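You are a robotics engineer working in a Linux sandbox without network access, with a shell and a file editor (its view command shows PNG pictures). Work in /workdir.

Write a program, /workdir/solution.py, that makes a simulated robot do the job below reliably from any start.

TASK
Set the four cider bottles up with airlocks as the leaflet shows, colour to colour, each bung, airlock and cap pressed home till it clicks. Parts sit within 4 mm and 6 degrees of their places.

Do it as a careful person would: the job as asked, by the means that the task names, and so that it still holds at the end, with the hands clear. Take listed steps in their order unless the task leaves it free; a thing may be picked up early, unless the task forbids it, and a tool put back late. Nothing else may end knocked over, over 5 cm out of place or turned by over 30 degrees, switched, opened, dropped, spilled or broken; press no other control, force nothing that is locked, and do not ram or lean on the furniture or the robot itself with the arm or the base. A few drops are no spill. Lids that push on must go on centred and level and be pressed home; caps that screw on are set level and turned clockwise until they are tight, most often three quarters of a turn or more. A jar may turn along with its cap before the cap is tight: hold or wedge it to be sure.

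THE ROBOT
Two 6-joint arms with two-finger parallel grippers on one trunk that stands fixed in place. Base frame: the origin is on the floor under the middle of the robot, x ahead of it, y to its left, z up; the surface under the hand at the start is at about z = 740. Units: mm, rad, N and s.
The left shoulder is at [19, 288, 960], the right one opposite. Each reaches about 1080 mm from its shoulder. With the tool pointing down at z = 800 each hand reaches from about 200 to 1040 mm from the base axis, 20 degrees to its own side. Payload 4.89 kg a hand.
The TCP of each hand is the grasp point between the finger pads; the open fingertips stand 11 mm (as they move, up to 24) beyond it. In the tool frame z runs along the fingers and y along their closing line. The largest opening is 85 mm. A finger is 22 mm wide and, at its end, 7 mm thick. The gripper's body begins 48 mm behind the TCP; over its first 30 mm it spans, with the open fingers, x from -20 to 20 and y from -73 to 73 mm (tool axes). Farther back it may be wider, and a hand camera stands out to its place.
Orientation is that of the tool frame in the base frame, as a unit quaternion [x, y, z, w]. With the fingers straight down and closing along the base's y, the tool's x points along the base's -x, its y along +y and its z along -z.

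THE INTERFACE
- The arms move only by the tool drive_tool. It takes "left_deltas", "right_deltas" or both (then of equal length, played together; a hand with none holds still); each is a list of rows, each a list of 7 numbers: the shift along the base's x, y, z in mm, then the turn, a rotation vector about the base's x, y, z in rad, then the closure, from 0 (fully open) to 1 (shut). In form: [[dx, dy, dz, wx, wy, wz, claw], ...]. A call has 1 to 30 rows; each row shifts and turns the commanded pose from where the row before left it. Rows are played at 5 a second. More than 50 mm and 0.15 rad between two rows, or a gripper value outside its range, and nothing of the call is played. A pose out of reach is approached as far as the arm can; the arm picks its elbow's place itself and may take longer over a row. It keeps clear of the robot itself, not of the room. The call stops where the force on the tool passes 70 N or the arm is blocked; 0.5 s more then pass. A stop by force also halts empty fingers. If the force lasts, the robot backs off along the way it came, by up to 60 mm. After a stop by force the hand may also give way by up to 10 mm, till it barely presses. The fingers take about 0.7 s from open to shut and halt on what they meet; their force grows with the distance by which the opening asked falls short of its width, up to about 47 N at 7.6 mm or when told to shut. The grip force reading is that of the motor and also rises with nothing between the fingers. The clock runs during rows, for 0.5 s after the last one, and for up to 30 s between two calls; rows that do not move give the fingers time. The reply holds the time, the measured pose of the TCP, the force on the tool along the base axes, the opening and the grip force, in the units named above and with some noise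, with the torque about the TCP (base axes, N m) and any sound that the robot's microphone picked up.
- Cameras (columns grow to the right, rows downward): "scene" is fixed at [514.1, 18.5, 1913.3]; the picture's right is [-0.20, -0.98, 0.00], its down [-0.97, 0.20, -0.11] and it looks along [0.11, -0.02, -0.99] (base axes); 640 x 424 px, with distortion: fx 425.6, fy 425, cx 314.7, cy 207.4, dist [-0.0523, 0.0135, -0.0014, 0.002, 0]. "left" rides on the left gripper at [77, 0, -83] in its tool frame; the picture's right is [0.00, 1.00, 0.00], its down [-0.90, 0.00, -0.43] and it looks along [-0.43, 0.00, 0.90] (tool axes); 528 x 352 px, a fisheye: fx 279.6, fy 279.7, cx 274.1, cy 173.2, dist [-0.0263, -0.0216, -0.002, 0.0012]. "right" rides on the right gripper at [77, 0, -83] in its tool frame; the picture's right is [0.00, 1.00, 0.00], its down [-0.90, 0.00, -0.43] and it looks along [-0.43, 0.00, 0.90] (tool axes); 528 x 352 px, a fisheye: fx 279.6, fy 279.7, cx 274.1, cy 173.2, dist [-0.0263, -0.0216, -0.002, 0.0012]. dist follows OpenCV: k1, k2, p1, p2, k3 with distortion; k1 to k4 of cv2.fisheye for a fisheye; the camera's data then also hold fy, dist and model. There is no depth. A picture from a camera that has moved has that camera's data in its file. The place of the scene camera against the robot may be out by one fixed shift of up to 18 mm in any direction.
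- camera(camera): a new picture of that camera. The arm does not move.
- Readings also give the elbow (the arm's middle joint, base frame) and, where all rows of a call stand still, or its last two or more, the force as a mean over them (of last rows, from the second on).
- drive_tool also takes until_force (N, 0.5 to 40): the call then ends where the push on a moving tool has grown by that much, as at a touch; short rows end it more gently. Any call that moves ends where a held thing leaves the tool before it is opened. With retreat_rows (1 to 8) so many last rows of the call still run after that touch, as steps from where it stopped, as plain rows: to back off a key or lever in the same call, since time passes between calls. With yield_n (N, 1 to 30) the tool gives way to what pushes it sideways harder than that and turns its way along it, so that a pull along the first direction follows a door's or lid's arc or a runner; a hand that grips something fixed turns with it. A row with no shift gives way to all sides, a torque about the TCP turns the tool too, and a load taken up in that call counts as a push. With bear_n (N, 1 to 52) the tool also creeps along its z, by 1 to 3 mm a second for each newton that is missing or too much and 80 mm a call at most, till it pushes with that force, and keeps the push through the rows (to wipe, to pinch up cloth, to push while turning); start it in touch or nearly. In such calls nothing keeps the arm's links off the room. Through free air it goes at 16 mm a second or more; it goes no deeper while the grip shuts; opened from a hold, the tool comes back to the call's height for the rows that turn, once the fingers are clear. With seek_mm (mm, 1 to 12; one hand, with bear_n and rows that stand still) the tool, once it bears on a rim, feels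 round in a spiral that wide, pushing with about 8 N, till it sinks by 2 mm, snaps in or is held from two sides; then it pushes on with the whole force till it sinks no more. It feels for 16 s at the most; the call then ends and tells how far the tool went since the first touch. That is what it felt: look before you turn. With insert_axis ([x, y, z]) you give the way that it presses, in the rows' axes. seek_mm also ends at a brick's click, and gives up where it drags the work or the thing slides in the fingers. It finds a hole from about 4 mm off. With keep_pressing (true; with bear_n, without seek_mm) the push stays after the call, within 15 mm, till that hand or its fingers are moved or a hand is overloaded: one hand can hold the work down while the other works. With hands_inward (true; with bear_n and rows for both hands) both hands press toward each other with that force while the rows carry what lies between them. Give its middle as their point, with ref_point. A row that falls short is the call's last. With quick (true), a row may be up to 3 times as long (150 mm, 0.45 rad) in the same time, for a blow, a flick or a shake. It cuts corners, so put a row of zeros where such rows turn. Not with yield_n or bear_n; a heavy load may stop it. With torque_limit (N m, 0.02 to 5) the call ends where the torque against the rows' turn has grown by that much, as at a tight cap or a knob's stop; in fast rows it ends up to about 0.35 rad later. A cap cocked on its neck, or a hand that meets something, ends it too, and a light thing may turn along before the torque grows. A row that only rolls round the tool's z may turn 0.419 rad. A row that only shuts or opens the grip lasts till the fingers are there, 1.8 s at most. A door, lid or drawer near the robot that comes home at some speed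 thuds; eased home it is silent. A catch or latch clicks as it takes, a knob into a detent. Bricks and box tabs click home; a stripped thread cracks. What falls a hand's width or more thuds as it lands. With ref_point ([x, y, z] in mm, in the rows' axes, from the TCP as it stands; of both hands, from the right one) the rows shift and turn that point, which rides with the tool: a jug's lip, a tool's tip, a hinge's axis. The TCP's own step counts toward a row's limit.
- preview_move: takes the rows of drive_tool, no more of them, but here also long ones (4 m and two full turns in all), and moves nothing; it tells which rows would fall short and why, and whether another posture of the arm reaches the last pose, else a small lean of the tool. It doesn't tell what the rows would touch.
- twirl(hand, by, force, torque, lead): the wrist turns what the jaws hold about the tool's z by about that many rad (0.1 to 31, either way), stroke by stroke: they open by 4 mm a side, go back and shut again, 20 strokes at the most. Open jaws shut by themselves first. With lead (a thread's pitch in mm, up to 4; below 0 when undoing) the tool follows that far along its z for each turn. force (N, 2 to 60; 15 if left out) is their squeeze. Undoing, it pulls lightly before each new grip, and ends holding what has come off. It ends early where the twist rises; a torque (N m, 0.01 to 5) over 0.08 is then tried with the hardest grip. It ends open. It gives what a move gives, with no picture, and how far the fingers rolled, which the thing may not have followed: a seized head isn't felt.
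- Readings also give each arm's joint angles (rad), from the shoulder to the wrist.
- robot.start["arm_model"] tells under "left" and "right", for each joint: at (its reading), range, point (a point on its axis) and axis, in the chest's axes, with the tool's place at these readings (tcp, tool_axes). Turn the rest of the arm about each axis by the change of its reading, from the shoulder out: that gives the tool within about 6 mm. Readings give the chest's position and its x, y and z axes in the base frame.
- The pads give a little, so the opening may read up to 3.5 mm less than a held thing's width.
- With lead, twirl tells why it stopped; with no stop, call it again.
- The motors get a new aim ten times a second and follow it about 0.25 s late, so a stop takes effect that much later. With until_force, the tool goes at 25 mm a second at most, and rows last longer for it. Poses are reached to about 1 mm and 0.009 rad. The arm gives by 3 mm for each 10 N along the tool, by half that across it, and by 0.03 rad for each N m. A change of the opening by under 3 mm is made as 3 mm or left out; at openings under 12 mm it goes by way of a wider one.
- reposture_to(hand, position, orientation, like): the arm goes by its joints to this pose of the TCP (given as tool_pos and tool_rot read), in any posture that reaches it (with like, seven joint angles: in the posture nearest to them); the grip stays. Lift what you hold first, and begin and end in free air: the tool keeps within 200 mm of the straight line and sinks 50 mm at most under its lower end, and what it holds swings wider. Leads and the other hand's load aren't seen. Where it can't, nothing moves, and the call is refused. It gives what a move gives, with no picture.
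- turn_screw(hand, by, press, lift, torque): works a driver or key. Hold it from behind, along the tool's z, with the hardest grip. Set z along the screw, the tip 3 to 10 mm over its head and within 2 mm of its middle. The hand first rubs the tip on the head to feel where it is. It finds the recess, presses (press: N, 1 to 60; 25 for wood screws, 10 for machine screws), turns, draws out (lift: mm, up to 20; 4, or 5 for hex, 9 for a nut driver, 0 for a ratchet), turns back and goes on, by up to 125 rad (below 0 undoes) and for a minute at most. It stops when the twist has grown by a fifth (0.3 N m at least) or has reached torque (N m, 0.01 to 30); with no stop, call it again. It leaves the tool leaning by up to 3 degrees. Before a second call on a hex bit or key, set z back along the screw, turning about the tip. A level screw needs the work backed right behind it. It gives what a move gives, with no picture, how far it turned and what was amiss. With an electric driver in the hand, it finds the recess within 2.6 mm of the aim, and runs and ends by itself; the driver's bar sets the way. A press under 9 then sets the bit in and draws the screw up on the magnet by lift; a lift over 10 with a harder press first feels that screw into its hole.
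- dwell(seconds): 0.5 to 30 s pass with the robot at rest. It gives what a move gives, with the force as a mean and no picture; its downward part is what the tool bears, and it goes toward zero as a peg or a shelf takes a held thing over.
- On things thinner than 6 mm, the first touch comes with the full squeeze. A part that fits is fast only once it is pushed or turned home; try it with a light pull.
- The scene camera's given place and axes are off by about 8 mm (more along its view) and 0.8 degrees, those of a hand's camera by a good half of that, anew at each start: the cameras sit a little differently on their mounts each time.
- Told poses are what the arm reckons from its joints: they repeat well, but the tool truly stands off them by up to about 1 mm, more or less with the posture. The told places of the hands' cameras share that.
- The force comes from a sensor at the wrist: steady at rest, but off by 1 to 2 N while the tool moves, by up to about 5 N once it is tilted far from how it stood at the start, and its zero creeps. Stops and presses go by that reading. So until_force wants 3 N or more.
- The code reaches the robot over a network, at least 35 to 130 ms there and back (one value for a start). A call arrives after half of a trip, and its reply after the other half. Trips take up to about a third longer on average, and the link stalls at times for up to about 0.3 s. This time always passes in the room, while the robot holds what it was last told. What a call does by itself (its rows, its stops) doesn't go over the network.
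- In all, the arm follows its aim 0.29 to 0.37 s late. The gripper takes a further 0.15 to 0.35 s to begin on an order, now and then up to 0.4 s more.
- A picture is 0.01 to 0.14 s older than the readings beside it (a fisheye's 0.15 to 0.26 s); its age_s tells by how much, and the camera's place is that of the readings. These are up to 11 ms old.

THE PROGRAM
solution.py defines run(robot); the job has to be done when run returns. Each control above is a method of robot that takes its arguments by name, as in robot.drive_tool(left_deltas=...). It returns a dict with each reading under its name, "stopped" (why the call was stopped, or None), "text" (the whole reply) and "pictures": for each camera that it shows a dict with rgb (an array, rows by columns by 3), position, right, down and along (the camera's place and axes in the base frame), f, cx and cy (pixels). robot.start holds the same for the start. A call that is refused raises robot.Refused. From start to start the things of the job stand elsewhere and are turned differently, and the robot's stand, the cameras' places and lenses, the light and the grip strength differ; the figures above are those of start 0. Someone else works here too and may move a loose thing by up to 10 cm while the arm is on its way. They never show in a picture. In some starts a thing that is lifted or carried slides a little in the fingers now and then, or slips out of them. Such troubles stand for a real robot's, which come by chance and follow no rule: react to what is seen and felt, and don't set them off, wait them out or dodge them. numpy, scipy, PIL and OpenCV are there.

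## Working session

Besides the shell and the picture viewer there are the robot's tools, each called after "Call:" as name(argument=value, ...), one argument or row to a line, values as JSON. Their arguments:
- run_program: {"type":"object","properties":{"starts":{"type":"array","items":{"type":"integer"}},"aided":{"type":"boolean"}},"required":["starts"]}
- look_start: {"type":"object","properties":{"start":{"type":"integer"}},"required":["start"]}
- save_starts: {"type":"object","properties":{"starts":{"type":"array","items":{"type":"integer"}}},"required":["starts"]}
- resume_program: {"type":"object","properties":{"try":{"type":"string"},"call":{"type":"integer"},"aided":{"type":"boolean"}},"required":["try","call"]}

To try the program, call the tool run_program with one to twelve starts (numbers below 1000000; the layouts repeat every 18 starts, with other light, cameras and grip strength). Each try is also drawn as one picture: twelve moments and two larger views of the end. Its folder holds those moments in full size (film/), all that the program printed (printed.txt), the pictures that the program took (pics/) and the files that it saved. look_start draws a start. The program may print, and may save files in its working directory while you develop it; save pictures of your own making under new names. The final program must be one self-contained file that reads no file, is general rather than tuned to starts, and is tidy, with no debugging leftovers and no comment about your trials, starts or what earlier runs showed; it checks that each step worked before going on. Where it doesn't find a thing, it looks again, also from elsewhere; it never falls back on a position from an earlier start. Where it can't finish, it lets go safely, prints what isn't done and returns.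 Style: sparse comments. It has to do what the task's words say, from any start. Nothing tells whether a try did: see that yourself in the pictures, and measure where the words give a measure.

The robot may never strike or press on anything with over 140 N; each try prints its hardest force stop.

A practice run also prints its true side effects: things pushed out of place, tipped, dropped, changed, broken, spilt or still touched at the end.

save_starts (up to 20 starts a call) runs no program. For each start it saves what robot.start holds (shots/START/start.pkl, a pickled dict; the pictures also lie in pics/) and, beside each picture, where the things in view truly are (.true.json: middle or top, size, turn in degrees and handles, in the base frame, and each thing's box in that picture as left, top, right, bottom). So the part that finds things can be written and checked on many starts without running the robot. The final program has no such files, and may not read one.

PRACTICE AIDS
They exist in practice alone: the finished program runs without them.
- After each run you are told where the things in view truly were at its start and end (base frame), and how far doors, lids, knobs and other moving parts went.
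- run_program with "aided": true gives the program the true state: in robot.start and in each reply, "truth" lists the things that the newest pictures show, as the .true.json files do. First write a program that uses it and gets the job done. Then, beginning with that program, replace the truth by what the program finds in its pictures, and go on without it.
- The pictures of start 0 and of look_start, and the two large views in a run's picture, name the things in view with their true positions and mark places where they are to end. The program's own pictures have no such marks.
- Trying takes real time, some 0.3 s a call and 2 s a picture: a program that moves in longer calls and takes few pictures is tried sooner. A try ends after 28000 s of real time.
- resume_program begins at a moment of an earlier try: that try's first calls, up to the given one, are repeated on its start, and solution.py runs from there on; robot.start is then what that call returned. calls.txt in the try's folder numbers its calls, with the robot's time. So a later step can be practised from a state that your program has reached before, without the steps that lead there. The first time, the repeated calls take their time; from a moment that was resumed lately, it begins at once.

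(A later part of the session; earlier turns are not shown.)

```bash
cd /workdir && cat src/10_shapes.py src/15_hand.py src/20_view.py
```

```text
"""Sets four cider bottles up in their stand with bung, airlock, float and dust cap."""
from contextlib import suppress
from dataclasses import dataclass, field, replace
from functools import cached_property, lru_cache
from itertools import combinations, product

import cv2
import numpy as np
from numpy.linalg import norm
from scipy.optimize import least_squares, linear_sum_assignment
from scipy.spatial.transform import Rotation

TABLE = 740.0
UP = np.array([0.0, 0.0, 1.0])
COLOURS = ("red", "green", "yellow", "blue")
KINDS = ("bottle", "bung", "airlock", "float", "cap")
CLICKING = ("bung", "airlock", "cap")

# Outlines of the turned parts about their middles: radius, height, look of the face that ends there.
PAINT, PLAIN, ANY, NAME = 1, 0, -1, -2
OUTLINE = {
    "bottle": [(0, -65, ANY), (33.2, -64.99, PLAIN), (33.2, -26, PLAIN), (33.2, 9, PAINT), (33, 17, PLAIN),
               (28, 30, ANY), (16.5, 41, ANY), (16.5, 64.99, ANY), (0, 65, ANY)],
    "bung": [(5, -13, ANY), (10.2, -12.99, PAINT), (12.3, 0.5, PAINT), (17.8, 0.51, PAINT), (17.8, 12, PAINT),
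             (16.8, 12.99, PAINT), (5.3, 13, PAINT), (5, -13, ANY)],
    "airlock": [(0, -39, ANY), (3.5, -38.99, PAINT), (4.6, -37, PAINT), (4.7, -17, PAINT), (8, -16.99, PAINT),
                (8, -14, PAINT), (17, -10, PAINT), (17, -5, PAINT), (17, 33, PLAIN), (17, 38.99, PAINT),
                (14.7, 39, PAINT), (14.7, 33, PAINT), (14.7, -5, ANY), (0, -4.99, ANY)],
    "float": [(0, -18, ANY), (10.5, -17.99, ANY), (10.5, 17.99, ANY), (0, 18, PAINT)],
    "cap": [(0, 4, ANY), (18.3, 3.99, PAINT), (18.3, -6, PAINT), (20.5, -5.99, PAINT), (20.5, 5.99, PAINT),
            (0, 6, PAINT)],
}
OUTLINE = {kind: np.array(rows, float) for kind, rows in OUTLINE.items()}
HALF = {kind: rows[:, 1].max() for kind, rows in OUTLINE.items()}
RADIUS = {kind: rows[:, 0].max() for kind, rows in OUTLINE.items()}
# Cylinders that enclose each part: radius, from height, to height.
HULL = {"bottle": [(33.5, -65, 35), (18, 35, 65)], "bung": [(18, -13, 13)], "float": [(10.5, -18, 18)],
        "airlock": [(17, -14, 39), (5, -39, -14)], "cap": [(20.5, -6, 6)]}
# Height of each part's middle over the table once it is home.
HOME = {"bottle": 77.0, "bung": 141.0, "airlock": 171.0, "float": 190.0, "cap": 208.0}
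# How far each part sinks into or over the one below it.
ENTRY = {"bottle": 24.0, "bung": 14.0, "airlock": 22.0, "float": 38.0, "cap": 10.0}
STAND_SIZE = np.array([344.0, 96.0, 36.0])
RACK_SIZE = np.array([240.0, 55.0, 30.0])
POCKETS = (-126.0, -42.0, 42.0, 126.0)
TAG_Y = -42.0
LABEL_HEIGHT = -8.8
LEGIBLE = 0.25


class Trouble(Exception):
    """A step did not work out."""


class Misfit(Trouble):
    """A part did not find its seat."""


def unit(v):
    return v / (norm(v, axis=-1, keepdims=True) + 1e-12)


def turn(vector):
    return Rotation.from_rotvec(vector).as_matrix()


def turn_vector(matrix):
    return Rotation.from_matrix(matrix).as_rotvec()


def wrap(angle):
    return (angle + np.pi) % (2 * np.pi) - np.pi


def heading(angle):
    angle = np.asarray(angle, float)
    return np.stack([np.cos(angle), np.sin(angle), 0 * angle], -1)


def bearing(v):
    return np.arctan2(v[..., 1], v[..., 0])


def across(axis):
    """Two unit vectors square to the axis and to each other."""
    u = unit(np.cross(axis, UP if abs(axis[2]) < 0.9 else [0.0, 1.0, 0.0]))
    return u, np.cross(axis, u)


@dataclass(eq=False)
class Part:
    kind: str
    colour: str
    p: np.ndarray = None
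    axis: np.ndarray = field(default_factory=UP.copy)
    label: np.ndarray = None
    clarity: float = 0.0
    views: tuple = ()
    home: bool = False

    def __str__(self):
        return f"{self.colour} {self.kind}"

    @property
    def size(self):
        return np.hypot(HALF[self.kind], RADIUS[self.kind])

    def cast(self, origin, rays):
        """Distance to the first face that each ray meets, and that face's look."""
        rows = OUTLINE[self.kind]
        r0, h0 = rows[:-1, 0], rows[:-1, 1]
        dr, dh = np.diff(rows[:, 0]), np.diff(rows[:, 1])
        near = rays @ (self.p - origin)
        o = origin + near[:, None] * rays - self.p
        oh, rh = (o @ self.axis)[:, None], (rays @ self.axis)[:, None]
        m, n = r0 + dr / dh * (oh - h0), dr / dh * rh
        a, b = 1 - rh ** 2 - n ** 2, -oh * rh - m * n
        c = (o * o).sum(1)[:, None] - oh ** 2 - m ** 2
        with np.errstate(invalid="ignore", divide="ignore"):
            root = np.sqrt(b * b - a * c)
            t = np.stack([(-b - root) / a, (-b + root) / a])
            t = np.where(np.abs((oh + t * rh - h0) / dh - 0.5) <= 0.5, t, np.inf).min(0)
        depth = t.min(1)
        look = np.where(np.isfinite(depth), rows[1:, 2][t.argmin(1)], PLAIN)
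        hit = o + np.where(np.isfinite(depth), depth, 0)[:, None] * rays
        if self.kind == "float" and self.axis[2] < 0.7:  # only its lit upper side stands out
            lit = (hit[:, 2] > -1) & (np.abs(hit @ self.axis) < 17.9)
            look = np.where(look == PLAIN, PLAIN, np.where(lit, PAINT, ANY))
        if self.label is not None:
            named = (hit @ self.label > 27.5) & (np.abs(hit @ self.axis - LABEL_HEIGHT) < 12)
            look[named & (look == PAINT)] = NAME
        return near + depth, look

    def distance(self, points):
        d = points - self.p
        h = d @ self.axis
        r = np.sqrt(np.maximum((d * d).sum(-1) - h * h, 0))
        gaps = [outside(np.stack([r - radius, np.abs(h - (lo + hi) / 2) - (hi - lo) / 2], -1))
                for radius, lo, hi in HULL[self.kind]]
        return np.min(gaps, 0)

    def lines(self, eye, pitch):
        """Points on the rims and flanks that can border the paint, with their tangents."""
        rows = OUTLINE[self.kind]
        u, v = across(self.axis)
        to_eye = eye - self.p
        facing, off = np.arctan2(to_eye @ v, to_eye @ u), np.hypot(to_eye @ u, to_eye @ v)
        painted = np.append((rows[:, 2] == PAINT) | (self.kind == "float"), False)
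        points, tangents = [], []
        for i, (r, h, _) in enumerate(rows):
            if r > 0 and (painted[i] or painted[i + 1]):
                count = max(8, int(2 * np.pi * r / pitch))
                t = facing + np.arange(count)[:, None] * 2 * np.pi / count
                points.append(self.p + h * self.axis + r * (np.cos(t) * u + np.sin(t) * v))
                tangents.append(np.cos(t) * v - np.sin(t) * u)
            r0, h0, _ = rows[i - 1]
            if i and painted[i] and h - h0 > 3 and off > r:
                s = np.linspace(0, 1, int((h - h0) / pitch) + 3)[1:-1, None]
                for t in facing + np.arccos(r / off) * np.array([-1, 1]):
                    out = np.cos(t) * u + np.sin(t) * v
                    points.append(self.p + (h0 + s * (h - h0)) * self.axis + (r0 + s * (r - r0)) * out)
                    tangents.append(np.tile(unit((h - h0) * self.axis + (r - r0) * out), (len(s), 1)))
        return np.vstack(points), np.vstack(tangents)

    def shift(self, move, spin):
        self.p, self.axis = self.p + move, turn(spin) @ self.axis
        if self.label is not None:
            self.label = turn(spin) @ self.label


@dataclass(eq=False)
class Box:
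    p: np.ndarray
    axes: np.ndarray
    half: np.ndarray
    colour: str = "wood"

    @property
    def size(self):
        return norm(self.half)

    def cast(self, origin, rays):
        o, d = (origin - self.p) @ self.axes, rays @ self.axes + 1e-12
        t = np.sort([(-self.half - o) / d, (self.half - o) / d], 0)
        enter, leave = t[0].max(1), t[1].min(1)
        hit = (enter < leave) & (enter > 0)
        return np.where(hit, enter, np.inf), np.where(hit, PAINT, PLAIN)

    def lines(self, eye, pitch):
        points, tangents = [], []
        for i, a, b in product(range(3), (-1, 1), (-1, 1)):
            s = np.linspace(-1, 1, int(self.half[i] / pitch) + 3)[1:-1]
            points.append(np.roll(np.stack([s, a + 0 * s, b + 0 * s], 1), i, 1) * self.half)
            tangents.append(np.tile(self.axes[:, i], (len(s), 1)))
        return self.p + np.vstack(points) @ self.axes.T, np.vstack(tangents)

    def distance(self, points):
        return outside(np.abs((points - self.p) @ self.axes) - self.half)

    def shift(self, move, spin):
        self.p, self.axes = self.p + move, turn(spin) @ self.axes


def outside(excess):
    return norm(np.maximum(excess, 0), axis=-1) + np.minimum(excess.max(-1), 0)


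@dataclass
class Pose:
    """One tool pose, or an array of them."""
    p: np.ndarray
    axes: np.ndarray

    def __getitem__(self, index):
        return Pose(self.p[index], self.axes[index])

    def moved(self, by):
        return Pose(self.p + by, self.axes)

    def backed(self, by):
        return self.moved(-by * self.axes[..., 2])

    def place(self, points):
        return self.p[..., None, :] + points @ np.swapaxes(self.axes, -1, -2)


def tool_axes(ahead, pitch, up=UP):
    """Fingers that point against `up` and lean toward `ahead` by the pitch, with the camera behind them."""
    c, s = np.cos(pitch)[..., None], np.sin(pitch)[..., None]
    return np.stack(np.broadcast_arrays(-c * ahead - s * up, np.cross(up, ahead), s * ahead - c * up), -1)


def between(a, b, stride, laps=0):
    """Poses along the straight way from a to b. The turn is a tilt and a twist about the vertical."""
    change = b.axes @ a.axes.T
    twist = wrap(2 * np.arctan2(*Rotation.from_matrix(change).as_quat()[2:])) + 2 * np.pi * laps
    tilt = turn_vector(turn(-twist * UP) @ change)
    count = int(max(norm(b.p - a.p), 300 * np.hypot(twist, norm(tilt))) / stride) + 1
    s = np.linspace(0, 1, count + 1)[1:, None]
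    return Pose(a.p + s * (b.p - a.p), turn(s * twist * UP) @ turn(s * tilt) @ a.axes)


LENS = np.array([77.0, 0.0, -83.0])
WIDE = 85.0


def closure(width):
    return float(np.interp(width, [0, 17, 25.1, 34.3, 42.4, 64.5, WIDE], [1, 0.8, 0.7, 0.6, 0.5, 0.25, 0]))


def tip_depth(width):
    """How far the fingertips stand beyond the TCP at this opening."""
    return np.sqrt(57.15 ** 2 - (width / 2 - 5.7) ** 2) - 33.2


def finger_outlines(width):
    """Corners of convex pieces that cover the fingers, in the tool frame."""
    y, z = width / 2, tip_depth(width)
    pieces = [[(11, y, z), (11, y + 8, z), (11, y, z - 38), (11, y + 17, z - 38)],
              [(20, y + 1, z - 38), (15, y + 32, z - 44), (20, 6, -78), (15, 70, -78)]]
    return [np.array([(sx * a, sy * b, c) for a, b, c in piece for sx in (-1, 1)])
            for piece in pieces for sy in (-1, 1)] + [np.array(list(product((-24, 24), (-40, 0, 40), (-66, -90))))]


def hand_balls(width):
    """Balls (x, y, z, radius) that cover the fingers, the gripper and its camera, in the tool frame."""
    y, z = width / 2, tip_depth(width)
    half = [(x, y + out, z, 0) for x in (-11, 11) for out in (0, 7)]
    half += [(x, y + 3.7, z - back, 3.7) for x in (-7.5, 0, 7.5) for back in (4, 13, 23, 33)]
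    half += [(s * x, y + out, z - back, r) for s in (-1, 1)
             for x, out, back, r in ((6, 8, 24, 6), (5, 11, 34, 8), (11, 10, 45, 10), (6, 25, 51, 12))]
    half += [(0, y / 2 + 42, z / 2 - 64, 19), (0, 57, -80, 21), (0, 24, -92, 34), (84, 10, -100, 33)]
    middle = [(0, 0, -125, 48), (0, 0, -165, 50), (52, 0, -125, 32)]
    return np.vstack([half, np.array(half) * [1, -1, 1, 1], middle])


def part_balls(part):
    """Balls that cover a part, in the base frame."""
    u, v = across(part.axis)
    t = np.arange(10)[:, None] * np.pi / 5
    rings = [part.p + h * part.axis + (r - 4) * (np.cos(t) * u + np.sin(t) * v)
             for r, lo, hi in HULL[part.kind] for h in np.linspace(lo + 4, hi - 4, int((hi - lo) / 25) + 2)]
    return np.insert(np.vstack(rings), 3, 5, axis=1)


def clearance(centres, radii, things):
    """The least gap between each set of balls and the things, and that to the table."""
    gap = np.full(centres.shape[:-2], 100.0)
    lo, hi = centres.reshape(-1, 3).min(0), centres.reshape(-1, 3).max(0)
    for thing in things:
        if norm(thing.p - np.clip(thing.p, lo, hi)) < thing.size + 70:
            gap = np.minimum(gap, (thing.distance(centres) - radii).min(-1))
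    return gap, (centres[..., 2] - radii).min(-1) - TABLE


# Hue, its tolerance (degrees), and the strengths at which a pixel starts to count and counts in full.
TINTS = {"red": (0, 13, 0.22, 0.42), "green": (128, 28, 0.15, 0.3), "yellow": (49, 11, 0.35, 0.6),
         "blue": (222, 20, 0.2, 0.38), "wood": (30, 7, 0.25, 0.4), "brown": (19, 8, 0.15, 0.28)}


def sample(image, uv):
    flat = uv.reshape(-1, uv.shape[-2], 2).astype(np.float32)
    return cv2.remap(image, flat, None, cv2.INTER_LINEAR).reshape(uv.shape[:-1] + image.shape[2:])


def ramp(x, lo, hi):
    return np.clip((x - lo) / (hi - lo), 0, 1).astype(np.float32)


class View:
    """A picture from a hand's camera. `mount` is that camera's shared correction: shift and turn."""

    def __init__(self, picture, mount, fingers):
        self.rgb = np.asarray(picture["rgb"], np.uint8)
        self.told_eye = np.array(picture["position"], float)
        self.told_axes = Rotation.from_matrix(
            np.array([picture["right"], picture["down"], picture["along"]], float).T).as_matrix()
        self.focal = np.array([picture["f"], picture.get("fy", picture["f"])], float)
        self.centre = np.array([picture["cx"], picture["cy"]], float)
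        self.lens = np.append(np.array(picture["dist"], float)[3::-1], 1)
        self.mount, self.fingers = mount, fingers
        self.remount()

    def remount(self):
        self.eye = self.told_eye + self.told_axes @ self.mount[:3]
        self.axes = self.told_axes @ turn(self.mount[3:])

    def project(self, points):
        c = (points - self.eye) @ self.axes
        r = np.hypot(c[..., 0], c[..., 1]) + 1e-9
        angle = np.minimum(np.arctan2(r, c[..., 2]), 1.4)
        return c[..., :2] * (angle * np.polyval(self.lens, angle ** 2) / r)[..., None] * self.focal + self.centre

    def own_rays(self, uv):
        q = (uv - self.centre) / self.focal
        bent = angle = norm(q, axis=-1, keepdims=True) + 1e-9
        for _ in range(6):
            angle = np.minimum(bent / np.polyval(self.lens, np.minimum(angle, 1.4) ** 2), 1.4)
        return np.concatenate([q * np.sin(angle) / bent, np.cos(angle)], -1)

    def rays(self, uv):
        return self.own_rays(uv) @ self.axes.T

    def on_plane(self, uv, z):
        ray = self.rays(uv)
        return self.eye + ray * (z - self.eye[2]) / np.minimum(ray[..., 2:], -1e-3)

    def open_area(self, margin):
        """Where the picture shows neither the hand nor the lens's dark corners."""
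        mask = np.zeros(self.rgb.shape[:2], np.uint8)
        cv2.circle(mask, self.centre.astype(int).tolist(), int(0.95 * self.focal[0]), 1, -1)
        for outline in self.fingers:
            cv2.fillConvexPoly(mask, cv2.convexHull(self.project(outline).astype(np.int32)), 0)
        return cv2.erode(mask, np.ones((2 * margin + 1,) * 2, np.uint8), borderValue=0)

    @cached_property
    def usable(self):
        return self.open_area(1).astype(np.float32)

    def shows(self, points):
        return sample(self.usable, self.project(np.atleast_2d(points))) > 0.99

    @cached_property
    def balanced(self):
        """The picture, scaled so that the table's grey is 1 in each channel."""
        x, y = np.meshgrid(np.arange(600, 1000, 12.0), np.arange(-520, 560, 12.0))
        spots = np.stack([x, y, 0 * x + TABLE], -1).reshape(-1, 3)
        pixels = sample(self.rgb, self.project(spots))[self.shows(spots)].astype(float)
        if len(pixels) < 40:
            pixels = self.rgb[::8, ::8].reshape(-1, 3).astype(float)
        pixels = pixels[pixels.max(1) >= 0.7 * np.median(pixels.max(1))] + 1
        tint = np.log(pixels[:, [0, 2]] / pixels[:, 1:2])
        trial = tint[::max(1, len(tint) // 150)]
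        close = norm(trial[:, None] - tint, axis=-1) < 0.04
        best = np.argmax(close.sum(1) * np.exp(-(norm(trial, axis=1) / 0.35) ** 2))
        return (self.rgb / np.median(pixels[close[best]], 0)).astype(np.float32)

    @cached_property
    def hsv(self):
        return cv2.cvtColor(cv2.GaussianBlur(self.balanced, (0, 0), 0.6), cv2.COLOR_RGB2HSV)

    @lru_cache(maxsize=24)
    def strength(self, colour):
        """How strongly each pixel shows the colour."""
        hue, saturation, value = np.moveaxis(self.hsv, -1, 0)
        if colour == "white":
            grey = np.where((saturation < 0.2) & (value > 0.45), value, 1)
            small = np.clip(grey[::4, ::4] * 100, 0, 255).astype(np.uint8)
            ground = cv2.resize(cv2.medianBlur(small, 27), value.shape[::-1]).astype(np.float32) / 100
            return np.maximum(value / np.maximum(ground, 0.3) - 1, 0) * ramp(saturation, 0.32, 0.2)
        middle, width = TINTS[colour][:2]
        off = np.abs((hue - middle + 180) % 360 - 180)
        return saturation * ramp(off, 1.25 * width, 0.75 * width) * ramp(value, 0.08, 0.2)

    @lru_cache(maxsize=24)
    def member(self, colour):
        return ramp(self.strength(colour), *((0.1, 0.24) if colour == "white" else TINTS[colour][2:]))


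def calibrate(views):
    """Finds how the camera sits on the hand from features that its pictures share. Returns their places."""
    sift = cv2.SIFT_create(700, contrastThreshold=0.015, enable_precise_upscale=True)
    features = []
    for view in views:
        keys, words = sift.detectAndCompute(cv2.cvtColor(view.rgb, cv2.COLOR_RGB2GRAY), view.open_area(14))
        features.append((view.own_rays(np.array([k.pt for k in keys])), np.sqrt(words / words.sum(1)[:, None])))
    pairs, rays = [], []
    for i, j in combinations(range(len(views)), 2):
        a, b = features[i][0] @ views[i].axes.T, features[j][0] @ views[j].axes.T
        na, nb = np.cross(views[j].eye - views[i].eye, a), np.cross(views[j].eye - views[i].eye, b)
        skew = na @ b.T / np.sqrt((na ** 2).sum(1)[:, None] + (nb ** 2).sum(1))
        unlike = np.where(np.abs(skew) > 0.055, 4, 2 - 2 * features[i][1] @ features[j][1].T)
        match, two = unlike.argmin(1), np.partition(unlike, 1, axis=1)
        good = (two[:, 0] < np.minimum(0.25, 0.64 * two[:, 1])) & (unlike.argmin(0)[match] == np.arange(len(a)))
        pairs += [(i, j)] * good.sum()
        rays += zip(features[i][0][good], features[j][0][match[good]])
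    if len(pairs) < 100:
        raise Trouble("a hand's camera sees too little to be calibrated")
    axes = np.array([v.told_axes for v in views])[np.array(pairs)]
    eyes = np.array([v.told_eye for v in views])[np.array(pairs)]
    rays = np.array(rays)

    def sight_lines(mount):
        return eyes + axes @ mount[:3], np.einsum("nkij,nkj->nki", axes, rays @ turn(mount[3:]).T)

    def misses(mount):
        eye, ray = sight_lines(mount)
        normal = np.cross((eye[:, 1] - eye[:, 0])[:, None], ray)
        return views[0].focal[0] * (normal[:, 0] * ray[:, 1]).sum(1) / np.sqrt((normal ** 2).sum((1, 2)))

    mount = views[0].mount
    for scale in (3, 1, 0.4):
        mount[:] = least_squares(misses, mount, loss="cauchy", f_scale=scale, x_scale=[1] * 3 + [0.003] * 3).x
    for view in views:
        view.remount()
    eye, ray = sight_lines(mount)
    sure = (np.abs(misses(mount)) < 0.6) & ((ray[:, 0] * ray[:, 1]).sum(1) < 0.985)
    square = np.eye(3) - ray[sure][..., None] * ray[sure][..., None, :]
    return np.linalg.solve(square.sum(1), (square @ eye[sure][..., None]).sum(1))[..., 0]
```

```bash
cd /workdir && cat src/30_find.py; cat dev/ed.py dev/replay.py dev/lg.sh dev/f.sh dev/stat.py dev/debug_head.py
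```

```text
def first_hit(things, view, uv):
    """For each pixel, the index of the nearest thing (-1 for none) and its look there."""
    rays = view.rays(uv.reshape(-1, 2))
    depth, look = np.moveaxis(np.array([thing.cast(view.eye, rays) for thing in things]), 1, 0)
    nearest = depth.argmin(0)
    return (np.where(np.isfinite(depth.min(0)), nearest, -1).reshape(uv.shape[:-1]),
            look[nearest, np.arange(len(rays))].reshape(uv.shape[:-1]))


def in_line(thing, scene, view):
    """The thing, followed by whatever may overlap it in the picture."""
    def cone(t):
        return np.arcsin(min(1, t.size / norm(t.p - view.eye)))

    ray = unit(thing.p - view.eye)
    return [thing] + [t for t in scene if t is not thing
                      and unit(t.p - view.eye) @ ray > np.cos(cone(t) + cone(thing))]


def edges(thing, view, scene, reach):
    """Measures the paint's border: its points, their pull on the picture, how far off they show, how many were due."""
    points, tangents = thing.lines(view.eye, 3 * norm(thing.p - view.eye) / view.focal[0])
    uv = view.project(points)
    normal = unit(view.project(points + 0.1 * tangents) - uv)[:, ::-1] * [1, -1]
    things = in_line(thing, scene, view)
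    probes = np.array([-2.5, -1.2, -0.12, 0.12, 1.2, 2.5])
    who, look = first_hit(things, view, uv[:, None] + probes[:, None] * normal[:, None])
    own = (who == 0) & (look == PAINT)
    alike = np.array([t.colour == thing.colour for t in things] + [False])[who] & np.isin(look, (PAINT, NAME))
    forward = own[:, 1:3].all(1) & ~alike[:, 3:].any(1)
    keep = (forward | (own[:, 3:5].all(1) & ~alike[:, :3].any(1))) & view.shows(points)
    if not keep.any():
        return np.zeros((0, 3)), np.zeros((0, 3)), np.zeros(0), 0
    normal = np.where(forward[:, None], normal, -normal)[keep]
    points, uv = points[keep], uv[keep]

    def profile(image, offsets):
        return sample(image, uv[:, None] + offsets[..., None] * normal[:, None])

    offsets = np.arange(-reach, reach + 0.1, 0.5)
    strength = view.strength(thing.colour)
    step = (profile(strength, offsets - 1.3) - profile(strength, offsets + 1.3)) * (1 - 0.35 * (offsets / reach) ** 2)
    off = offsets[step.argmax(1)]
    for _ in range(2):
        rgb = profile(view.balanced, off[:, None] + np.linspace(-2.25, 2.25, 10))
        change = rgb[:, 0] - rgb[:, -1]
        level = ((rgb - rgb[:, -1:]) * change[:, None]).sum(-1) / ((change ** 2).sum(-1)[:, None] + 1e-6)
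        off = off + np.clip(0.5 * np.clip(level, 0, 1).sum(1) - 2.5, -1, 1)
    found = (step.max(1) > 0.08) & (norm(change, axis=1) > 0.1)
    pull = np.stack([((view.project(points + 0.1 * e) - uv) * normal).sum(1) * 10 for e in np.eye(3)], 1)
    return points[found], pull[found], off[found], len(points)


def fit(things, views, scene, spread, frame=np.eye(3), pivot=None, reaches=(5, 3, 2)):
    """Moves the things as one body onto their borders in the pictures.

    `spread` is how far they may be off: three shifts along and three turns about the frame's axes.
    Returns the share of the border that was found in place, and how many of its points were due.
    """
    pivot = things[0].p if pivot is None else pivot
    stiffness, total = np.diag(1 / np.square(spread, dtype=float)), np.zeros(6)
    for reach in reaches:
        seen = [edges(thing, view, scene, reach) for thing in things for view in views]
        points, pull, off = (np.concatenate([s[i] for s in seen]) for i in range(3))
        due = sum(s[3] for s in seen)
        if len(off) < 8:
            return 0.0, due
        slope = np.hstack([pull @ frame, np.cross(points - pivot, pull) @ frame])
        step = np.zeros(6)
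        for scale in np.geomspace(reach, max(0.45, reach / 5), 5):
            weighted = slope.T / (1 + ((off - slope @ step) / scale) ** 2)
            step = np.linalg.solve(weighted @ slope + stiffness, weighted @ off - stiffness @ total)
        total += step
        move, spin = frame @ step[:3], frame @ step[3:]
        for thing in things:
            thing.shift(move + (turn(spin) - np.eye(3)) @ (thing.p - pivot), spin)
        pivot = pivot + move
    return (np.abs(off - slope @ step) < np.maximum(1, 0.6 * norm(pull, axis=1))).sum() / due, due


ON_TABLE = (20, 20, 0.01, 1e-4, 1e-4, 0.5)


def agreement(part, view, scene):
    """Overlap between the part's paint and that colour in the picture, and the pixels of paint in view."""
    scale = view.focal[0] / norm(part.p - view.eye)
    u, v = across(part.axis)
    radius, half = RADIUS[part.kind] + 3, HALF[part.kind] + 3
    signs = np.array(list(product((-1, 1), repeat=3)))
    corners = view.project(part.p + signs @ np.array([radius * u, radius * v, half * part.axis]))
    lo, hi = corners.min(0), corners.max(0)
    if (hi < 0).any() or (lo > view.rgb.shape[1::-1]).any():
        return 0.0, 0.0
    pitch = max(1.0, (hi - lo).max() / 34)
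    uv = np.stack(np.meshgrid(*(np.arange(a, b + pitch, pitch) for a, b in zip(lo, hi))), -1)
    things = in_line(part, scene, view)
    who, look = first_hit(things, view, uv)
    alike = np.array([t is not part and t.colour == part.colour for t in things] + [False])[who]
    paint = (who == 0) & (look == PAINT)
    size = 2 * int(np.ceil(4.5 * scale / pitch)) + 1
    around = cv2.dilate((who == 0).astype(np.uint8), cv2.getStructuringElement(cv2.MORPH_ELLIPSE, (size, size))) > 0
    usable = sample(view.usable, uv) > 0.99
    counts = around & ~alike & (look >= PLAIN) & usable
    if (paint & usable).sum() <= 0.6 * (part.cast(view.eye, view.rays(uv.reshape(-1, 2)))[1] == PAINT).sum():
        return 0.0, 0.0
    shown, paint = sample(view.member(part.colour), uv)[counts], paint[counts]
    return np.minimum(shown, paint).sum() / (np.maximum(shown, paint).sum() + 1e-6), paint.sum() * pitch ** 2


def score(part, views, scene):
    overlap, area = np.array([agreement(part, view, scene) for view in views]).T
    return float(overlap @ np.sqrt(area) / (np.sqrt(area).sum() + 2))


def best_views(p, views, count=8):
    return sorted((v for v in views if v.shows(p)[0]), key=lambda v: norm(p - v.eye))[:count]


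def read_label(bottle, views, scene):
    """Finds the side on which the name breaks the bottle's band, and how clearly all of it shows."""
    u, v = across(bottle.axis)
    angles = np.radians(np.arange(360))[:, None]
    out = np.cos(angles) * u + np.sin(angles) * v
    points = bottle.p + RADIUS["bottle"] * out + (LABEL_HEIGHT + np.array([-5, 0, 5]))[:, None, None] * bottle.axis
    blank, weight = np.full(360, 0.02), np.full(360, 0.05)
    bottle.label = None
    for view in views:
        uv = view.project(points)
        facing = np.maximum((unit(view.eye - points) * out).sum(-1) - 0.15, 0) * 250 / norm(view.eye - bottle.p)
        w = facing * view.shows(points) * (first_hit(in_line(bottle, scene, view), view, uv)[0] == 0)
        strength = sample(view.strength(bottle.colour), uv)
        if (w > 0).sum() > 60:
            full = max(np.percentile(strength[w > 0], 85), TINTS[bottle.colour][3])
            blank, weight = blank + (w * ramp(strength / full, 0.7, 0.2)).sum(0), weight + w.sum(0)
    window = np.where(np.abs(wrap(angles[:, 0])) < 0.55, 1.0, 0.0)
    window = window * (1.3 - np.abs(wrap(angles[:, 0])))
    middle = np.argmax(np.fft.irfft(np.fft.rfft(blank / weight) * np.fft.rfft(window)))
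    near = (middle + np.arange(-42, 43)) % 360
    bottle.label = unit((blank / weight)[near] @ out[near])
    bottle.clarity = weight[near[4:-4]].min() * ((blank / weight)[near].mean() > 0.41)


# Other ways to rest than upright: the upward part of the axis, and the height of the middle.
UPSETS = {"bottle": [(0, 33.2)], "bung": [(-1, 13), (0.46, 14.1), (0, 17.5)], "airlock": [(-1, 39)],
          "float": [(0, 10.5)], "cap": [(0, 20.5)]}
# From this hollowness on, an end counts as the open one.
HOLLOW = {"float": 0.2, "cap": 0.07}
# Heights at which a patch of paint may lie on each part.
PATCHES = {"bottle": [-8], "bung": [4, 7], "airlock": [-5, 15, 35], "float": [0, 12, 18], "cap": [3]}


def resting_guesses(kind, colour, view, uv, neighbours, upset):
    """For each way to rest on the table, parts that would show a patch of their paint at this pixel."""
    def guess(axis, height, patch):
        p = view.on_plane(uv, TABLE + height + patch * axis[2]) - patch * axis
        if kind == "bottle":
            p = p + 24 * axis[2] * unit((p - view.eye) * [1, 1, 0])
        return Part(kind, colour, p, axis)

    ways = []
    for rise, height in [(1, HALF[kind])] + (UPSETS[kind] if upset else []):
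        if abs(rise) == 1:
            ways.append([guess(rise * UP, height, patch) for patch in PATCHES[kind]])
        else:
            axes = rise * UP + np.sqrt(1 - rise ** 2) * heading(np.arange(16) * np.pi / 8)
            ways.append([guess(axis, height, PATCHES[kind][0]) for axis in axes])
    if kind == "airlock":
        spans = view.on_plane(neighbours, TABLE + RADIUS[kind]) - view.on_plane(uv, TABLE + RADIUS[kind])
        ways.append([guess(unit(span), RADIUS[kind], 36 - norm(span)) for span in spans if 38 < norm(span) < 68])
    return ways


def on_table(p):
    return 380 < p[0] < 1250 and abs(p[1]) < 850


def play(part):
    """How a part that rests on the table may differ from its estimate."""
    may_lean = part.axis[2] > 0.7 if part.kind == "airlock" else part.kind == "bung" and abs(part.axis[2]) < 0.7
    return (20, 20, 2, 0.2, 0.2, 0.5) if may_lean and part.p[2] < TABLE + 60 else ON_TABLE


def hollowness(part, normal, views):
    """How much darker the end that faces this way is inside than on its rim."""
    u, v = across(normal)
    t = np.arange(24)[:, None] * np.pi / 12
    middle = part.p + HALF[part.kind] * normal
    radii = RADIUS[part.kind] - np.arange(1, 8.6, 0.75)
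    rings = middle + radii[:, None, None] * (np.cos(t) * u + np.sin(t) * v)
    marks = []
    for view in best_views(middle, [view for view in views if unit(view.eye - middle) @ normal > 0.4], 3):
        _, saturation, value = np.moveaxis(sample(view.hsv, view.project(rings)), -1, 0)
        level = value * (1 if part.colour == "white" else saturation) + 1e-3
        marks.append(np.percentile((1 - level[4:] / level[:-4]).max(0), 60))
    return np.median(marks) if marks else HOLLOW[part.kind]


def settle(part, views, scene):
    """Fits a resting part to all pictures that show it. Returns how well it explains them."""
    views = best_views(part.p, views)
    if not views:
        return 0.0
    if part.kind == "bottle":
        read_label(part, views, scene)
    share = fit([part], views, scene, play(part), reaches=(4, 3, 2))[0]
    usual = part.kind == "airlock" or part.axis[2] > 0.98
    quality = np.sqrt(share * score(part, views, scene)) * (1 if usual else 0.95)
    if part.kind in HOLLOW and hollowness(part, part.axis, views) > hollowness(part, -part.axis, views):
        part.axis = -part.axis
    return quality


def detect(colour, kinds, views, scene, upset=False):
    """The parts of this colour that rest on the table, surest first, each with its score."""
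    found = []
    for view in views:
        mask = (view.member(colour) * view.usable > 0.5).astype(np.uint8)
        if colour == "white":
            mask = cv2.morphologyEx(mask, cv2.MORPH_OPEN, np.ones((5, 5), np.uint8))
        _, labels, stats, middles = cv2.connectedComponentsWithStats(mask)
        blobs = [i for i in np.argsort(-stats[:, 4]) if i and stats[i, 4] >= 25]
        for i in blobs:
            spot = view.on_plane(middles[i], TABLE + 25)
            area = stats[i, 4] * (norm(spot - view.eye) / view.focal[0]) ** 2
            if not 100 < area < 5000 or norm(spot - view.eye) > 650 or not on_table(spot):
                continue
            sure = [part for part, quality in found if quality > 0.62 and not upset]
            sure += [thing for thing in scene if thing.colour == colour]
            if sure and (first_hit(sure, view, np.argwhere(labels == i)[::5, ::-1] * 1.0)[0] >= 0).mean() > 0.6:
                continue
            ray = view.rays(middles[i:i + 1])
            behind = min(t.cast(view.eye, ray)[0][0] for t in scene) + 45
            for kind in kinds:
                for guesses in resting_guesses(kind, colour, view, middles[i], middles[blobs], upset):
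                    marked = [(agreement(g, view, scene)[0], g) for g in guesses
                              if norm(g.p - view.eye) < behind and all(t.distance(g.p) > 4 for t in scene)]
                    mark, part = max(marked, key=lambda pair: pair[0], default=(0, None))
                    if mark > 0.25 and fit([part], [view], scene, ON_TABLE, reaches=(7, 4, 3))[0] > 0.3:
                        found.append((part, settle(part, views, scene)))
    chosen = []
    for part, quality in sorted(found, key=lambda f: -f[1]):
        if quality > 0.4 and all(min(c.distance(part.p), part.distance(c.p)) > 4 for c, _ in chosen):
            chosen.append((part, quality))
    return chosen


def plan_view(views, colour, points):
    """How much of the colour the views show at these points."""
    total, weight = 0, 1e-3
    for view in views:
        w = view.shows(points) * (300 / norm(points - view.eye, axis=-1)) ** 2
        total, weight = total + w * sample(view.member(colour), view.project(points)), weight + w
    return (total / weight).astype(np.float32)


def find_block(views, colour, size, scene=()):
    """The block of this colour and size on the table, or None."""
    cell = 4.0
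    x, y = np.meshgrid(np.arange(400, 1200, cell), np.arange(-760, 760, cell))
    points = np.stack([x, y, 0 * x + TABLE + size[2]], -1)
    shown = plan_view(views, colour, points)
    span = np.arange(-52, 53) * cell
    best = (0.45, None)
    for yaw in np.radians(np.arange(0, 180, 3)):
        axes = turn(yaw * UP)
        gap = outside(np.abs(np.stack(np.meshgrid(span, span), -1) @ axes[:2, :2]) - size[:2] / 2)
        inner, border = gap < 0, (gap > 6) & (gap < 26)
        match = cv2.filter2D(shown, -1, (inner / inner.sum() - border / border.sum()).astype(np.float32))
        if match.max() > best[0]:
            best = (match.max(), Box(points.reshape(-1, 3)[match.argmax()] - size[2] / 2 * UP, axes, size / 2, colour))
    block = best[1]
    if block and best_views(block.p, views):
        fit([block], best_views(block.p, views), scene, ON_TABLE, reaches=(7, 4, 2))
    return block


def read_tags(stand, views):
    """Turns the stand's frame so that its tags lie at -y, and returns each colour's pocket along x."""
    along = np.linspace(-25, 25, 11)
    local = np.array([[(x + a, TAG_Y, stand.half[2]) for a in along] for x in POCKETS])
    readings = []
    for axes in (stand.axes, stand.axes * [-1, -1, 1]):
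        shown = np.array([plan_view(views, c, stand.p + local @ axes.T).mean(1) for c in COLOURS])
        rows, pockets = linear_sum_assignment(-shown)
        readings.append((shown[rows, pockets].mean(), axes, pockets))
    quality, stand.axes, pockets = max(readings, key=lambda r: r[0])
    return {c: POCKETS[i] for c, i in zip(COLOURS, pockets)} if quality > 0.25 else None


def find_leaflet(points):
    """A slab round the leaning board on which many of the features lie, or None."""
    points = points[(points[:, 2] > TABLE + 10) & (points[:, 2] < TABLE + 350) & (norm(points[:, :2], axis=1) < 1500)]
    if len(points) < 30:
        return None
    trios = points[np.random.default_rng(0).integers(len(points), size=(3000, 3))]
    normals = unit(np.cross(trios[:, 1] - trios[:, 0], trios[:, 2] - trios[:, 0]))
    near = np.abs(points @ normals.T - (trios[:, 0] * normals).sum(1)) < 3
    on = points[near[:, np.argmax(near.sum(0) * (np.abs(np.abs(normals[:, 2]) - 0.55) < 0.35))]]
    if len(on) < 25:
        return None
    normal = np.linalg.svd(on - on.mean(0), full_matrices=False)[2][2]
    normal *= np.sign(normal[2])
    side = unit(np.cross(UP, normal))
    axes = np.array([side, np.cross(normal, side), normal]).T
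    local = (on - on.mean(0)) @ axes
    lo = np.array([np.percentile(local[:, 0], 2) - 35, (TABLE - on[:, 2].mean()) / axes[2, 1], -150])
    hi = np.array([np.percentile(local[:, 0], 98) + 35, lo[1] + 300, 2])
    return Box(on.mean(0) + axes @ (lo + hi) / 2, axes, (hi - lo) / 2, "paper")


import glob
def sub(old, new, count=1):
    hits = [f for f in sorted(glob.glob('/workdir/src/*.py')) if old in open(f).read()]
    n = sum(open(f).read().count(old) for f in hits)
    assert n == count, (n, old[:70])
    for f in hits:
        s = open(f).read(); open(f, 'w').write(s.replace(old, new))
def between(start, end, new):
    hits = [f for f in sorted(glob.glob('/workdir/src/*.py')) if start in open(f).read()]
    assert len(hits) == 1, (hits, start)
    s = open(hits[0]).read(); assert s.count(start) == 1, start
    i = s.index(start); j = s.index(end, i + 1) if end else len(s)
    open(hits[0], 'w').write(s[:i] + new + s[j:])
from common import *
sol.log = lambda *a: print(*a)
sol.trace = sol.snapshot = lambda *a: None
sol._D = {}
def looks(run):
    out = []
    with open(f'/workdir/runs/{run}/looks.pkl', 'rb') as f:
        while True:
            try: out.append(pickle.load(f))
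            except EOFError: break
    pics = [g for g in sorted(glob.glob(f'/workdir/runs/{run}/pics/*.png'), key=lambda g: int(os.path.basename(g).split('_')[0])) if not os.path.basename(g).startswith('000')]
    assert len(pics) >= len(out), (len(pics), len(out))
    for l, g in zip(out, pics): l['file'] = g; assert l['arm'] in g
    return {l['n']: l for l in out}
def view(l, mount=None):
    d = json.load(open(l['file'][:-4] + '.json')); d['rgb'] = cv2.imread(l['file'])[:, :, ::-1].copy()
    pose = Pose(l['p'], l['axes'])
    v = View(d, l['mount'] if mount is None else mount, [pose.place(c) for c in finger_outlines(l['width'])]); v.n = l['n']; v.pose = pose
    return v
class R:
    class Refused(Exception): pass
def job_at(l, s):
    r = R(); r.start = pickle.load(open(f'/workdir/shots/{s % 18}/start.pkl', 'rb'))
    j = Job(r); st = l['state']
    fields = Part.__dataclass_fields__
    j.parts = [Part(**{k: v for k, v in p.items() if k in fields}) for p in st['parts']]
    for k in ('stand', 'rack', 'leaflet'): setattr(j, k, st[k] and Box(**st[k]))
    j.pockets, j.area = st['pockets'], st['area']
    for a, m in zip(j.arms, st['mounts']): a.mount[:] = m
    if j.pockets:
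        for p in j.parts:
            if p.home: j.stacks[min(COLOURS, key=lambda c: norm((j.stand.p + j.pockets[c] * j.stand.axes[:, 0] - p.p)[:2]))].append(p)
    return j
def draw(v, things, scale=2):
    im = cv2.resize(v.rgb[:, :, ::-1], None, fx=scale, fy=scale, interpolation=cv2.INTER_CUBIC)
    for t in things:
        for q in v.project(t.lines(v.eye, 3)[0]): cv2.circle(im, tuple(((q + 0.5) * scale).astype(int).tolist()), 1, (255, 0, 255), -1)
    cv2.putText(im, str(getattr(v, 'n', '')), (5, 15), 0, 0.5, (0, 255, 255), 1)
    return im
if __name__ == '__main__':
    run = sys.argv[1]; L = looks(run); sc = float(sys.argv[2]); ims = []
    for n in map(int, sys.argv[3:]):
        l = L[abs(n)]; j = job_at(l, int(run.split('start')[1]))
        ims.append(draw(view(l), [t for t in j.scene() if t is not j.leaflet] if n < 0 else [], sc))
    cv2.imwrite('/workdir/tmp/a.png', grid(ims, 2 if sc >= 1 else 3))
def surveyed(run):
    L = list(looks(run).values())[:20]; j = job_at(L[0], int(run.split('start')[1]))
    vs = [view(l, j.arms[l['arm'] == 'right'].mount) for l in L]
    j.leaflet = find_leaflet(np.vstack([calibrate(vs[:10]), calibrate(vs[10:])]))
    j.rack = find_block(vs, 'brown', RACK_SIZE); j.place_stand(vs); j.discover(vs, False)
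    j.area = cv2.convexHull(np.float32([t.p[:2] for t in j.scene(j.leaflet)])); j.vs = vs
    return j
#!/bin/bash
# lg.sh try 'from-regex' nlines
grep -m1 -A${3:-30} "$2" /workdir/runs/$1/log.txt | sed -e 's/Grip([^[]*//' -e "s/{'until_force': \([0-9.]*\)}/U\1/" -e 's/\[ */[/g' -e 's/ *\]/]/g' | tr -s ' ' | cut -c1-${4:-150}
#!/bin/bash
sed -e "s/{'until_force': \([0-9.]*\)} stopped.*/U\1!/" -e "s/{'until_force': \([0-9.]*\)}/U\1/" -e 's/\[ */[/g' -e 's/ *\]/]/g' | tr -s ' ' | cut -c1-${1:-140}
import sys,re,glob
for d in sorted(glob.glob(f'/workdir/runs/{sys.argv[1]}_start*')):
    out=[];n=0;fmax=0
    try: f=open(d+'/log.txt')
    except OSError: continue
    for l in f:
        w=l.split()
        if l.startswith('TOUCH'): n+=1
        if l.startswith('SEATED'):
            if n>1: out.append(f'{w[1][0]}{w[2][:3]}x{n}')
            n=0
        if l.startswith('PUSHED'): out.append(f'push:{w[1][0]}{w[2][:3]}:{w[3][0]}')
        if l.startswith('TROUBLE'): out.append('['+' '.join(w[2:])[:34]+']'); n=0
        if l.startswith('PLAN') and ' stop ' in l: out.append(f'{w[1][0]}{w[2][:3]}>')
        if l.startswith('hold'):
            m=[float(x) for x in re.search(r'moved\(tool\) \[(.*?)\]',l).group(1).split()]; sh=float(re.search(r'share ([0-9.]+)',l).group(1))
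            if max(map(abs,m))>2.5 and sh>0.5: out.append(f'slid:{w[1][0]}{w[2][:3]}{[round(x) for x in m]}')
        m=re.search(r' F \[(.*?)\]',l)
        if m: fmax=max(fmax,sum(float(x)**2 for x in m.group(1).split())**.5)
    print(d.split('_')[-1],'F%.0f'%fmax,' '.join(out))
import pickle, time as _time
np.set_printoptions(suppress=True, precision=2, linewidth=200)
_D = {'log': None, 'n': 0, 'job': None, 't': 0, 'look': 0, 'truth': None, 't0': _time.time()}
def log(*a):
    if _D['log'] is None: _D['log'] = open('log.txt', 'w')
    print(*a, file=_D['log'], flush=True)
def trace(arm, reply, n, options):
    _D['n'] += 1; _D['t'] = reply['t']
    if reply.get('truth'): _D['truth'] = reply['truth']
    log('   .%d t%.0f %s n%d' % (_D['n'], reply['t'], arm.name[0], n), arm.pose.p.round(1), 'e', (arm.pose.p - arm.aim.p).round(1), '%.3f' % norm(turn_vector(arm.pose.axes @ arm.aim.axes.T)), 'F', arm.force.round(1), 'T', arm.torque, 'w', arm.width, options or '', (reply['stopped'] or '')[:110], reply.get('heard') or '')
def snapshot(arm, view):
    _D['n'] += 1; view.n = _D['n']
    job = _D['job']
    with open('looks.pkl', 'ab') as f:
        pickle.dump(dict(n=_D['n'], arm=arm.name, p=arm.pose.p, axes=arm.pose.axes, width=arm.width, mount=arm.mount.copy(), state=job and dump_state(job)), f)
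    log('   .%d look %s' % (_D['n'], arm.name))
def dump_state(job):
    d = lambda t: t and {k: (v.copy() if isinstance(v, np.ndarray) else v) for k, v in vars(t).items() if k != 'views'}
    return dict(parts=[d(p) for p in job.parts], stand=d(job.stand), rack=d(job.rack), leaflet=d(job.leaflet), pockets=job.pockets, area=job.area,
                mounts=[a.mount.copy() for a in job.arms], held=[a.held and job.parts.index(a.held) for a in job.arms], claw=[a.claw for a in job.arms])


def log_plan(part, move):
    if not move: return log('PLAN', part, part.p, 'NONE')
    g = move.grip
    log('PLAN', part, part.p.round(), move.arm.name, 'h%.0f w%.0f' % (g.height, g.width), np.degrees([g.pitch, move.take_spin, move.leave_spin]), move.target.p.round(), 'home' if move.target.home else 'stop', '%.1f' % move.cost)
```

```bash
cd /workdir && grep -n "PLAN\|TROUBLE\|SEATED" runs/019_start15648/log.txt | dev/f.sh 170 | head -60; sed -n '/PLAN blue airlock/,$p' runs/019_start15648/log.txt | tail -45 | dev/f.sh 160
```

```text
116:PLAN red bottle [867. 551. 805.] left h54 w33 [0. 90. 90.] [805. 225. 817.] home 0.3
141:SEATED red bottle rel [0.38 0.01 0.02] False
152:PLAN red bottle [804. 227. 817.] left h54 w33 [0. 160. 160.] [805. 225. 817.] home 0.0
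179:SEATED red bottle rel [0.47 -0.25 0.6] False
190:PLAN red bottle [804. 226. 817.] left h54 w33 [0. 180. 180.] [805. 225. 817.] home 0.0
218:SEATED red bottle rel [0.44 -0.1 0.6] False
229:PLAN green bottle [663. 648. 805.] left h54 w33 [0. 170. 170.] [805. 141. 817.] home 0.1
256:SEATED green bottle rel [0.07 0.3 0.32] False
273:PLAN yellow bottle [579. 475. 805.] left h54 w33 [0. 90. 90.] [804. 57. 817.] home 0.3
300:SEATED yellow bottle rel [0.3 0.28 0.15] False
311:PLAN blue bottle [691. 291. 805.] left h56 w33 [15. 110. 110.] [804. -27. 817.] home 0.6
338:SEATED blue bottle rel [0.13 -0.11 -0.09] False
349:PLAN red bung [635. 152. 753.] left h14 w35 [0. 340. 0.] [804. 225. 881.] home 0.0
377:SEATED red bung rel [0.45 0.07 -0.59] True
383:PLAN green bung [605. 224. 753.] left h14 w35 [0. 310. 350.] [804. 141. 881.] home 0.1
411:SEATED green bung rel [1.66 0.06 0.42] False
430:PLAN yellow bung [832. 330. 753.] left h14 w35 [0. 290. 340.] [805. 59. 881.] home 0.2
463:SEATED yellow bung rel [0.7 -0.09 -0.07] False
482:PLAN blue bung [643. 69. 753.] right h14 w35 [0. 30. 20.] [804. -26. 881.] home 0.2
514:SEATED blue bung rel [0.41 0.87 -0.18] False
533:PLAN red airlock [726. -393. 757.] right h15 w34 [60. 0. 30.] [804. 225. 911.] home 2.0
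595:SEATED red airlock rel [2.44 2.01 -0.21] False
616:PLAN green airlock [667. -225. 757.] right h15 w34 [60. 0. 30.] [805. 141. 911.] home 2.1
700:SEATED green airlock rel [3.23 1.12 -0.16] False
721:PLAN yellow airlock [987. -194. 757.] right h15 w34 [60. 0. 20.] [805. 58. 911.] home 2.7
787:SEATED yellow airlock rel [2.81 1.66 -1.29] True
793:PLAN blue airlock [959. -289. 757.] right h15 w34 [60. 10. 20.] [804. -26. 911.] home 3.9
906:SEATED blue airlock rel [3.35 1.62 -0.5] False
910:TROUBLE the right arm finds no clear way
912:TROUBLE the right arm finds no clear way
914:TROUBLE the right arm finds no clear way
916:TROUBLE the right arm finds no clear way
918:TROUBLE the right arm finds no clear way
920:TROUBLE the right arm finds no clear way
922:TROUBLE the right arm finds no clear way
924:TROUBLE the right arm finds no clear way
926:TROUBLE the right arm finds no clear way
928:TROUBLE the right arm finds no clear way
 .650 look right
hold blue airlock moved(tool) [-0.37 -0.28 -0.02] axis [0.01 -0. 1.] [0.01 -0. 1.] share 0.83 first 0.83 w 32.8
seat blue bung [802.18 -26.13 816.99] moved [0.92 0.16 -0.] share 0.47/146
 .651 t963 r n2 [781.8 -35.7 954.1] e [0.7 0.2 -0.4] 0.006 F [0.5 -1.4 -3.] T [-0.02 -0.27 0.09] w 32.8 
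 .652 t964 r n17 [781.7 -35.7 951.9] e [0.4 0.2 28.1] 0.004 F [1. -1.2 -1.6] T [-0.01 -0.31 0.11] w 32.8 U4!
TOUCH blue airlock True rel [-0.6 -1.98 21.38]
 .653 t966 r n16 [781.3 -35.8 951.8] e [-0.4 -0.1 28.3] 0.008 F [0.5 -1.7 -1.8] T [0.02 -0.34 0.14] w 32.8 U7!
TOUCH blue airlock True rel [-0.89 -1.99 21.43]
 .654 t967 r n2 [781. -36. 954.6] e [-0.3 -0.2 -0.8] 0.009 F [0.5 -1.2 -3.3] T [0. -0.32 0.07] w 32.8 
 .655 t968 r n2 [781.9 -34.3 958.2] e [-0.4 -0.6 -0.3] 0.008 F [1.1 -2. -3.6] T [0.04 -0.32 0.18] w 32.8 
 .656 look right
hold blue airlock moved(tool) [0.6 0.3 0.16] axis [0.01 0. 1.] [0.01 0. 1.] share 0.83 first 0.83 w 32.8
seat blue bung [801.46 -26.53 816.99] moved [-0.72 -0.4 -0.] share 0.46/148
 .657 t969 r n2 [784.6 -33.7 955.1] e [0.6 -0.1 0.] 0.009 F [0.6 -1.4 -3.2] T [0. -0.31 0.09] w 32.8 
 .658 t971 r n17 [784.3 -33.4 950.1] e [0.2 0.2 25.9] 0.002 F [1. -0.6 -2.9] T [0.02 -0.33 0.09] w 32.8 U4!
TOUCH blue airlock True rel [2.59 0.94 19.01]
 .659 t974 r n15 [784.5 -33.1 930.7] e [0.2 0.3 6.6] 0.013 F [0.9 -1.3 -2.2] T [0.02 -0.37 0.12] w 32.8 U7!
TOUCH blue airlock True rel [3.01 1.4 -0.11]
 .660 t976 r n3 [784.5 -33. 930.4] e [-0.5 -0.2 3.9] 0.007 F [0.4 -1.3 5.] T [0. -0.41 0.07] w 32.8 
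 .661 t977 r n3 [784.7 -33. 930.2] e [-0.8 -0.5 8.9] 0.019 F [-1.2 -1.3 13.9] T [0.07 -0.52 0.08] w 32.8 
 .662 t978 r n3 [784.3 -33. 929.7] e [-1.2 -0.8 13.2] 0.028 F [-1.9 -2.5 22.3] T [0.12 -0.67 0.09] w 32.8 
SEATED blue airlock rel [3.35 1.62 -0.5] False
 .663 t980 r n2 [783.9 -33.1 930.6] e [-0.4 -0.1 0.9] 0.002 F [0.3 -1.5 0.2] T [0. -0.36 0.09] w 32.8 
 .664 t981 r n1 [784.2 -33. 929.3] e [-0. 0. -0.6] 0.002 F [0.4 -1.6 -2.7] T [-0.01 -0.29 0.12] w 59.8 
 .665 t983 r n6 [736.3 -51.2 948.9] e [0.5 -0.6 -0.3] 0.002 F [1. -1.2 -3.6] T [0.01 -0.36 0.08] w 59.8 
TROUBLE the right arm finds no clear way
 .666 t985 r n5 [696.1 -65.9 965.] e [-0.2 -0.8 -0.] 0.001 F [0.7 -1.3 -3.3] T [-0.01 -0.33 0.09] w 59.8 
TROUBLE the right arm finds no clear way
 .667 t988 r n5 [656.7 -80.2 980.6] e [0. -0.6 -0.2] 0.001 F [0.9 -1.6 -3.5] T [0.01 -0.34 0.12] w 59.8 
TROUBLE the right arm finds no clear way
 .668 t990 r n5 [617.1 -93.9 996.] e [-0. 0.2 -0.6] 0.001 F [1.1 -1.4 -3.2] T [-0.01 -0.31 0.11] w 59.8 
TROUBLE the right arm finds no clear way
 .669 t992 r n5 [577.5 -108.8 1012.5] e [-0. -0.4 0.1] 0.001 F [0.8 -1.9 -3.1] T [0.01 -0.3 0.16] w 59.8 
TROUBLE the right arm finds no clear way
 .670 t994 r n5 [538.2 -123.2 1028.] e [0.3 -0.3 -0.2] 0.001 F [0.6 -1.5 -3.1] T [0. -0.33 0.1] w 59.8 
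TROUBLE the right arm finds no clear way
 .671 t996 r n5 [498.4 -137.8 1043.2] e [0. -0.4 -0.8] 0.000 F [0.9 -1.9 -3.7] T [0.03 -0.38 0.17] w 59.8 
TROUBLE the right arm finds no clear way
 .672 t998 r n5 [458.3 -151.7 1059.] e [-0.5 0.1 -0.7] 0.000 F [0.5 -1.7 -3.5] T [0.01 -0.37 0.12] w 59.8 
TROUBLE the right arm finds no clear way
 .673 t1001 r n5 [418.8 -166. 1075.] e [-0.3 0.2 -0.4] 0.000 F [0.3 -1.8 -3.7] T [0.04 -0.43 0.12] w 59.8 
TROUBLE the right arm finds no clear way
 .674 t1003 r n5 [379.4 -180.9 1091.] e [-0.1 -0.3 -0.2] 0.003 F [0.7 -1.7 -3.3] T [0.01 -0.34 0.13] w 59.8 
TROUBLE the right arm finds no clear way
 .675 t1005 r n5 [359.6 -188. 1099.3] e [19.7 7. -7.7] 0.001 F [0.7 -1.5 -3.5] T [0.02 -0.37 0.12] w 59.8 
```

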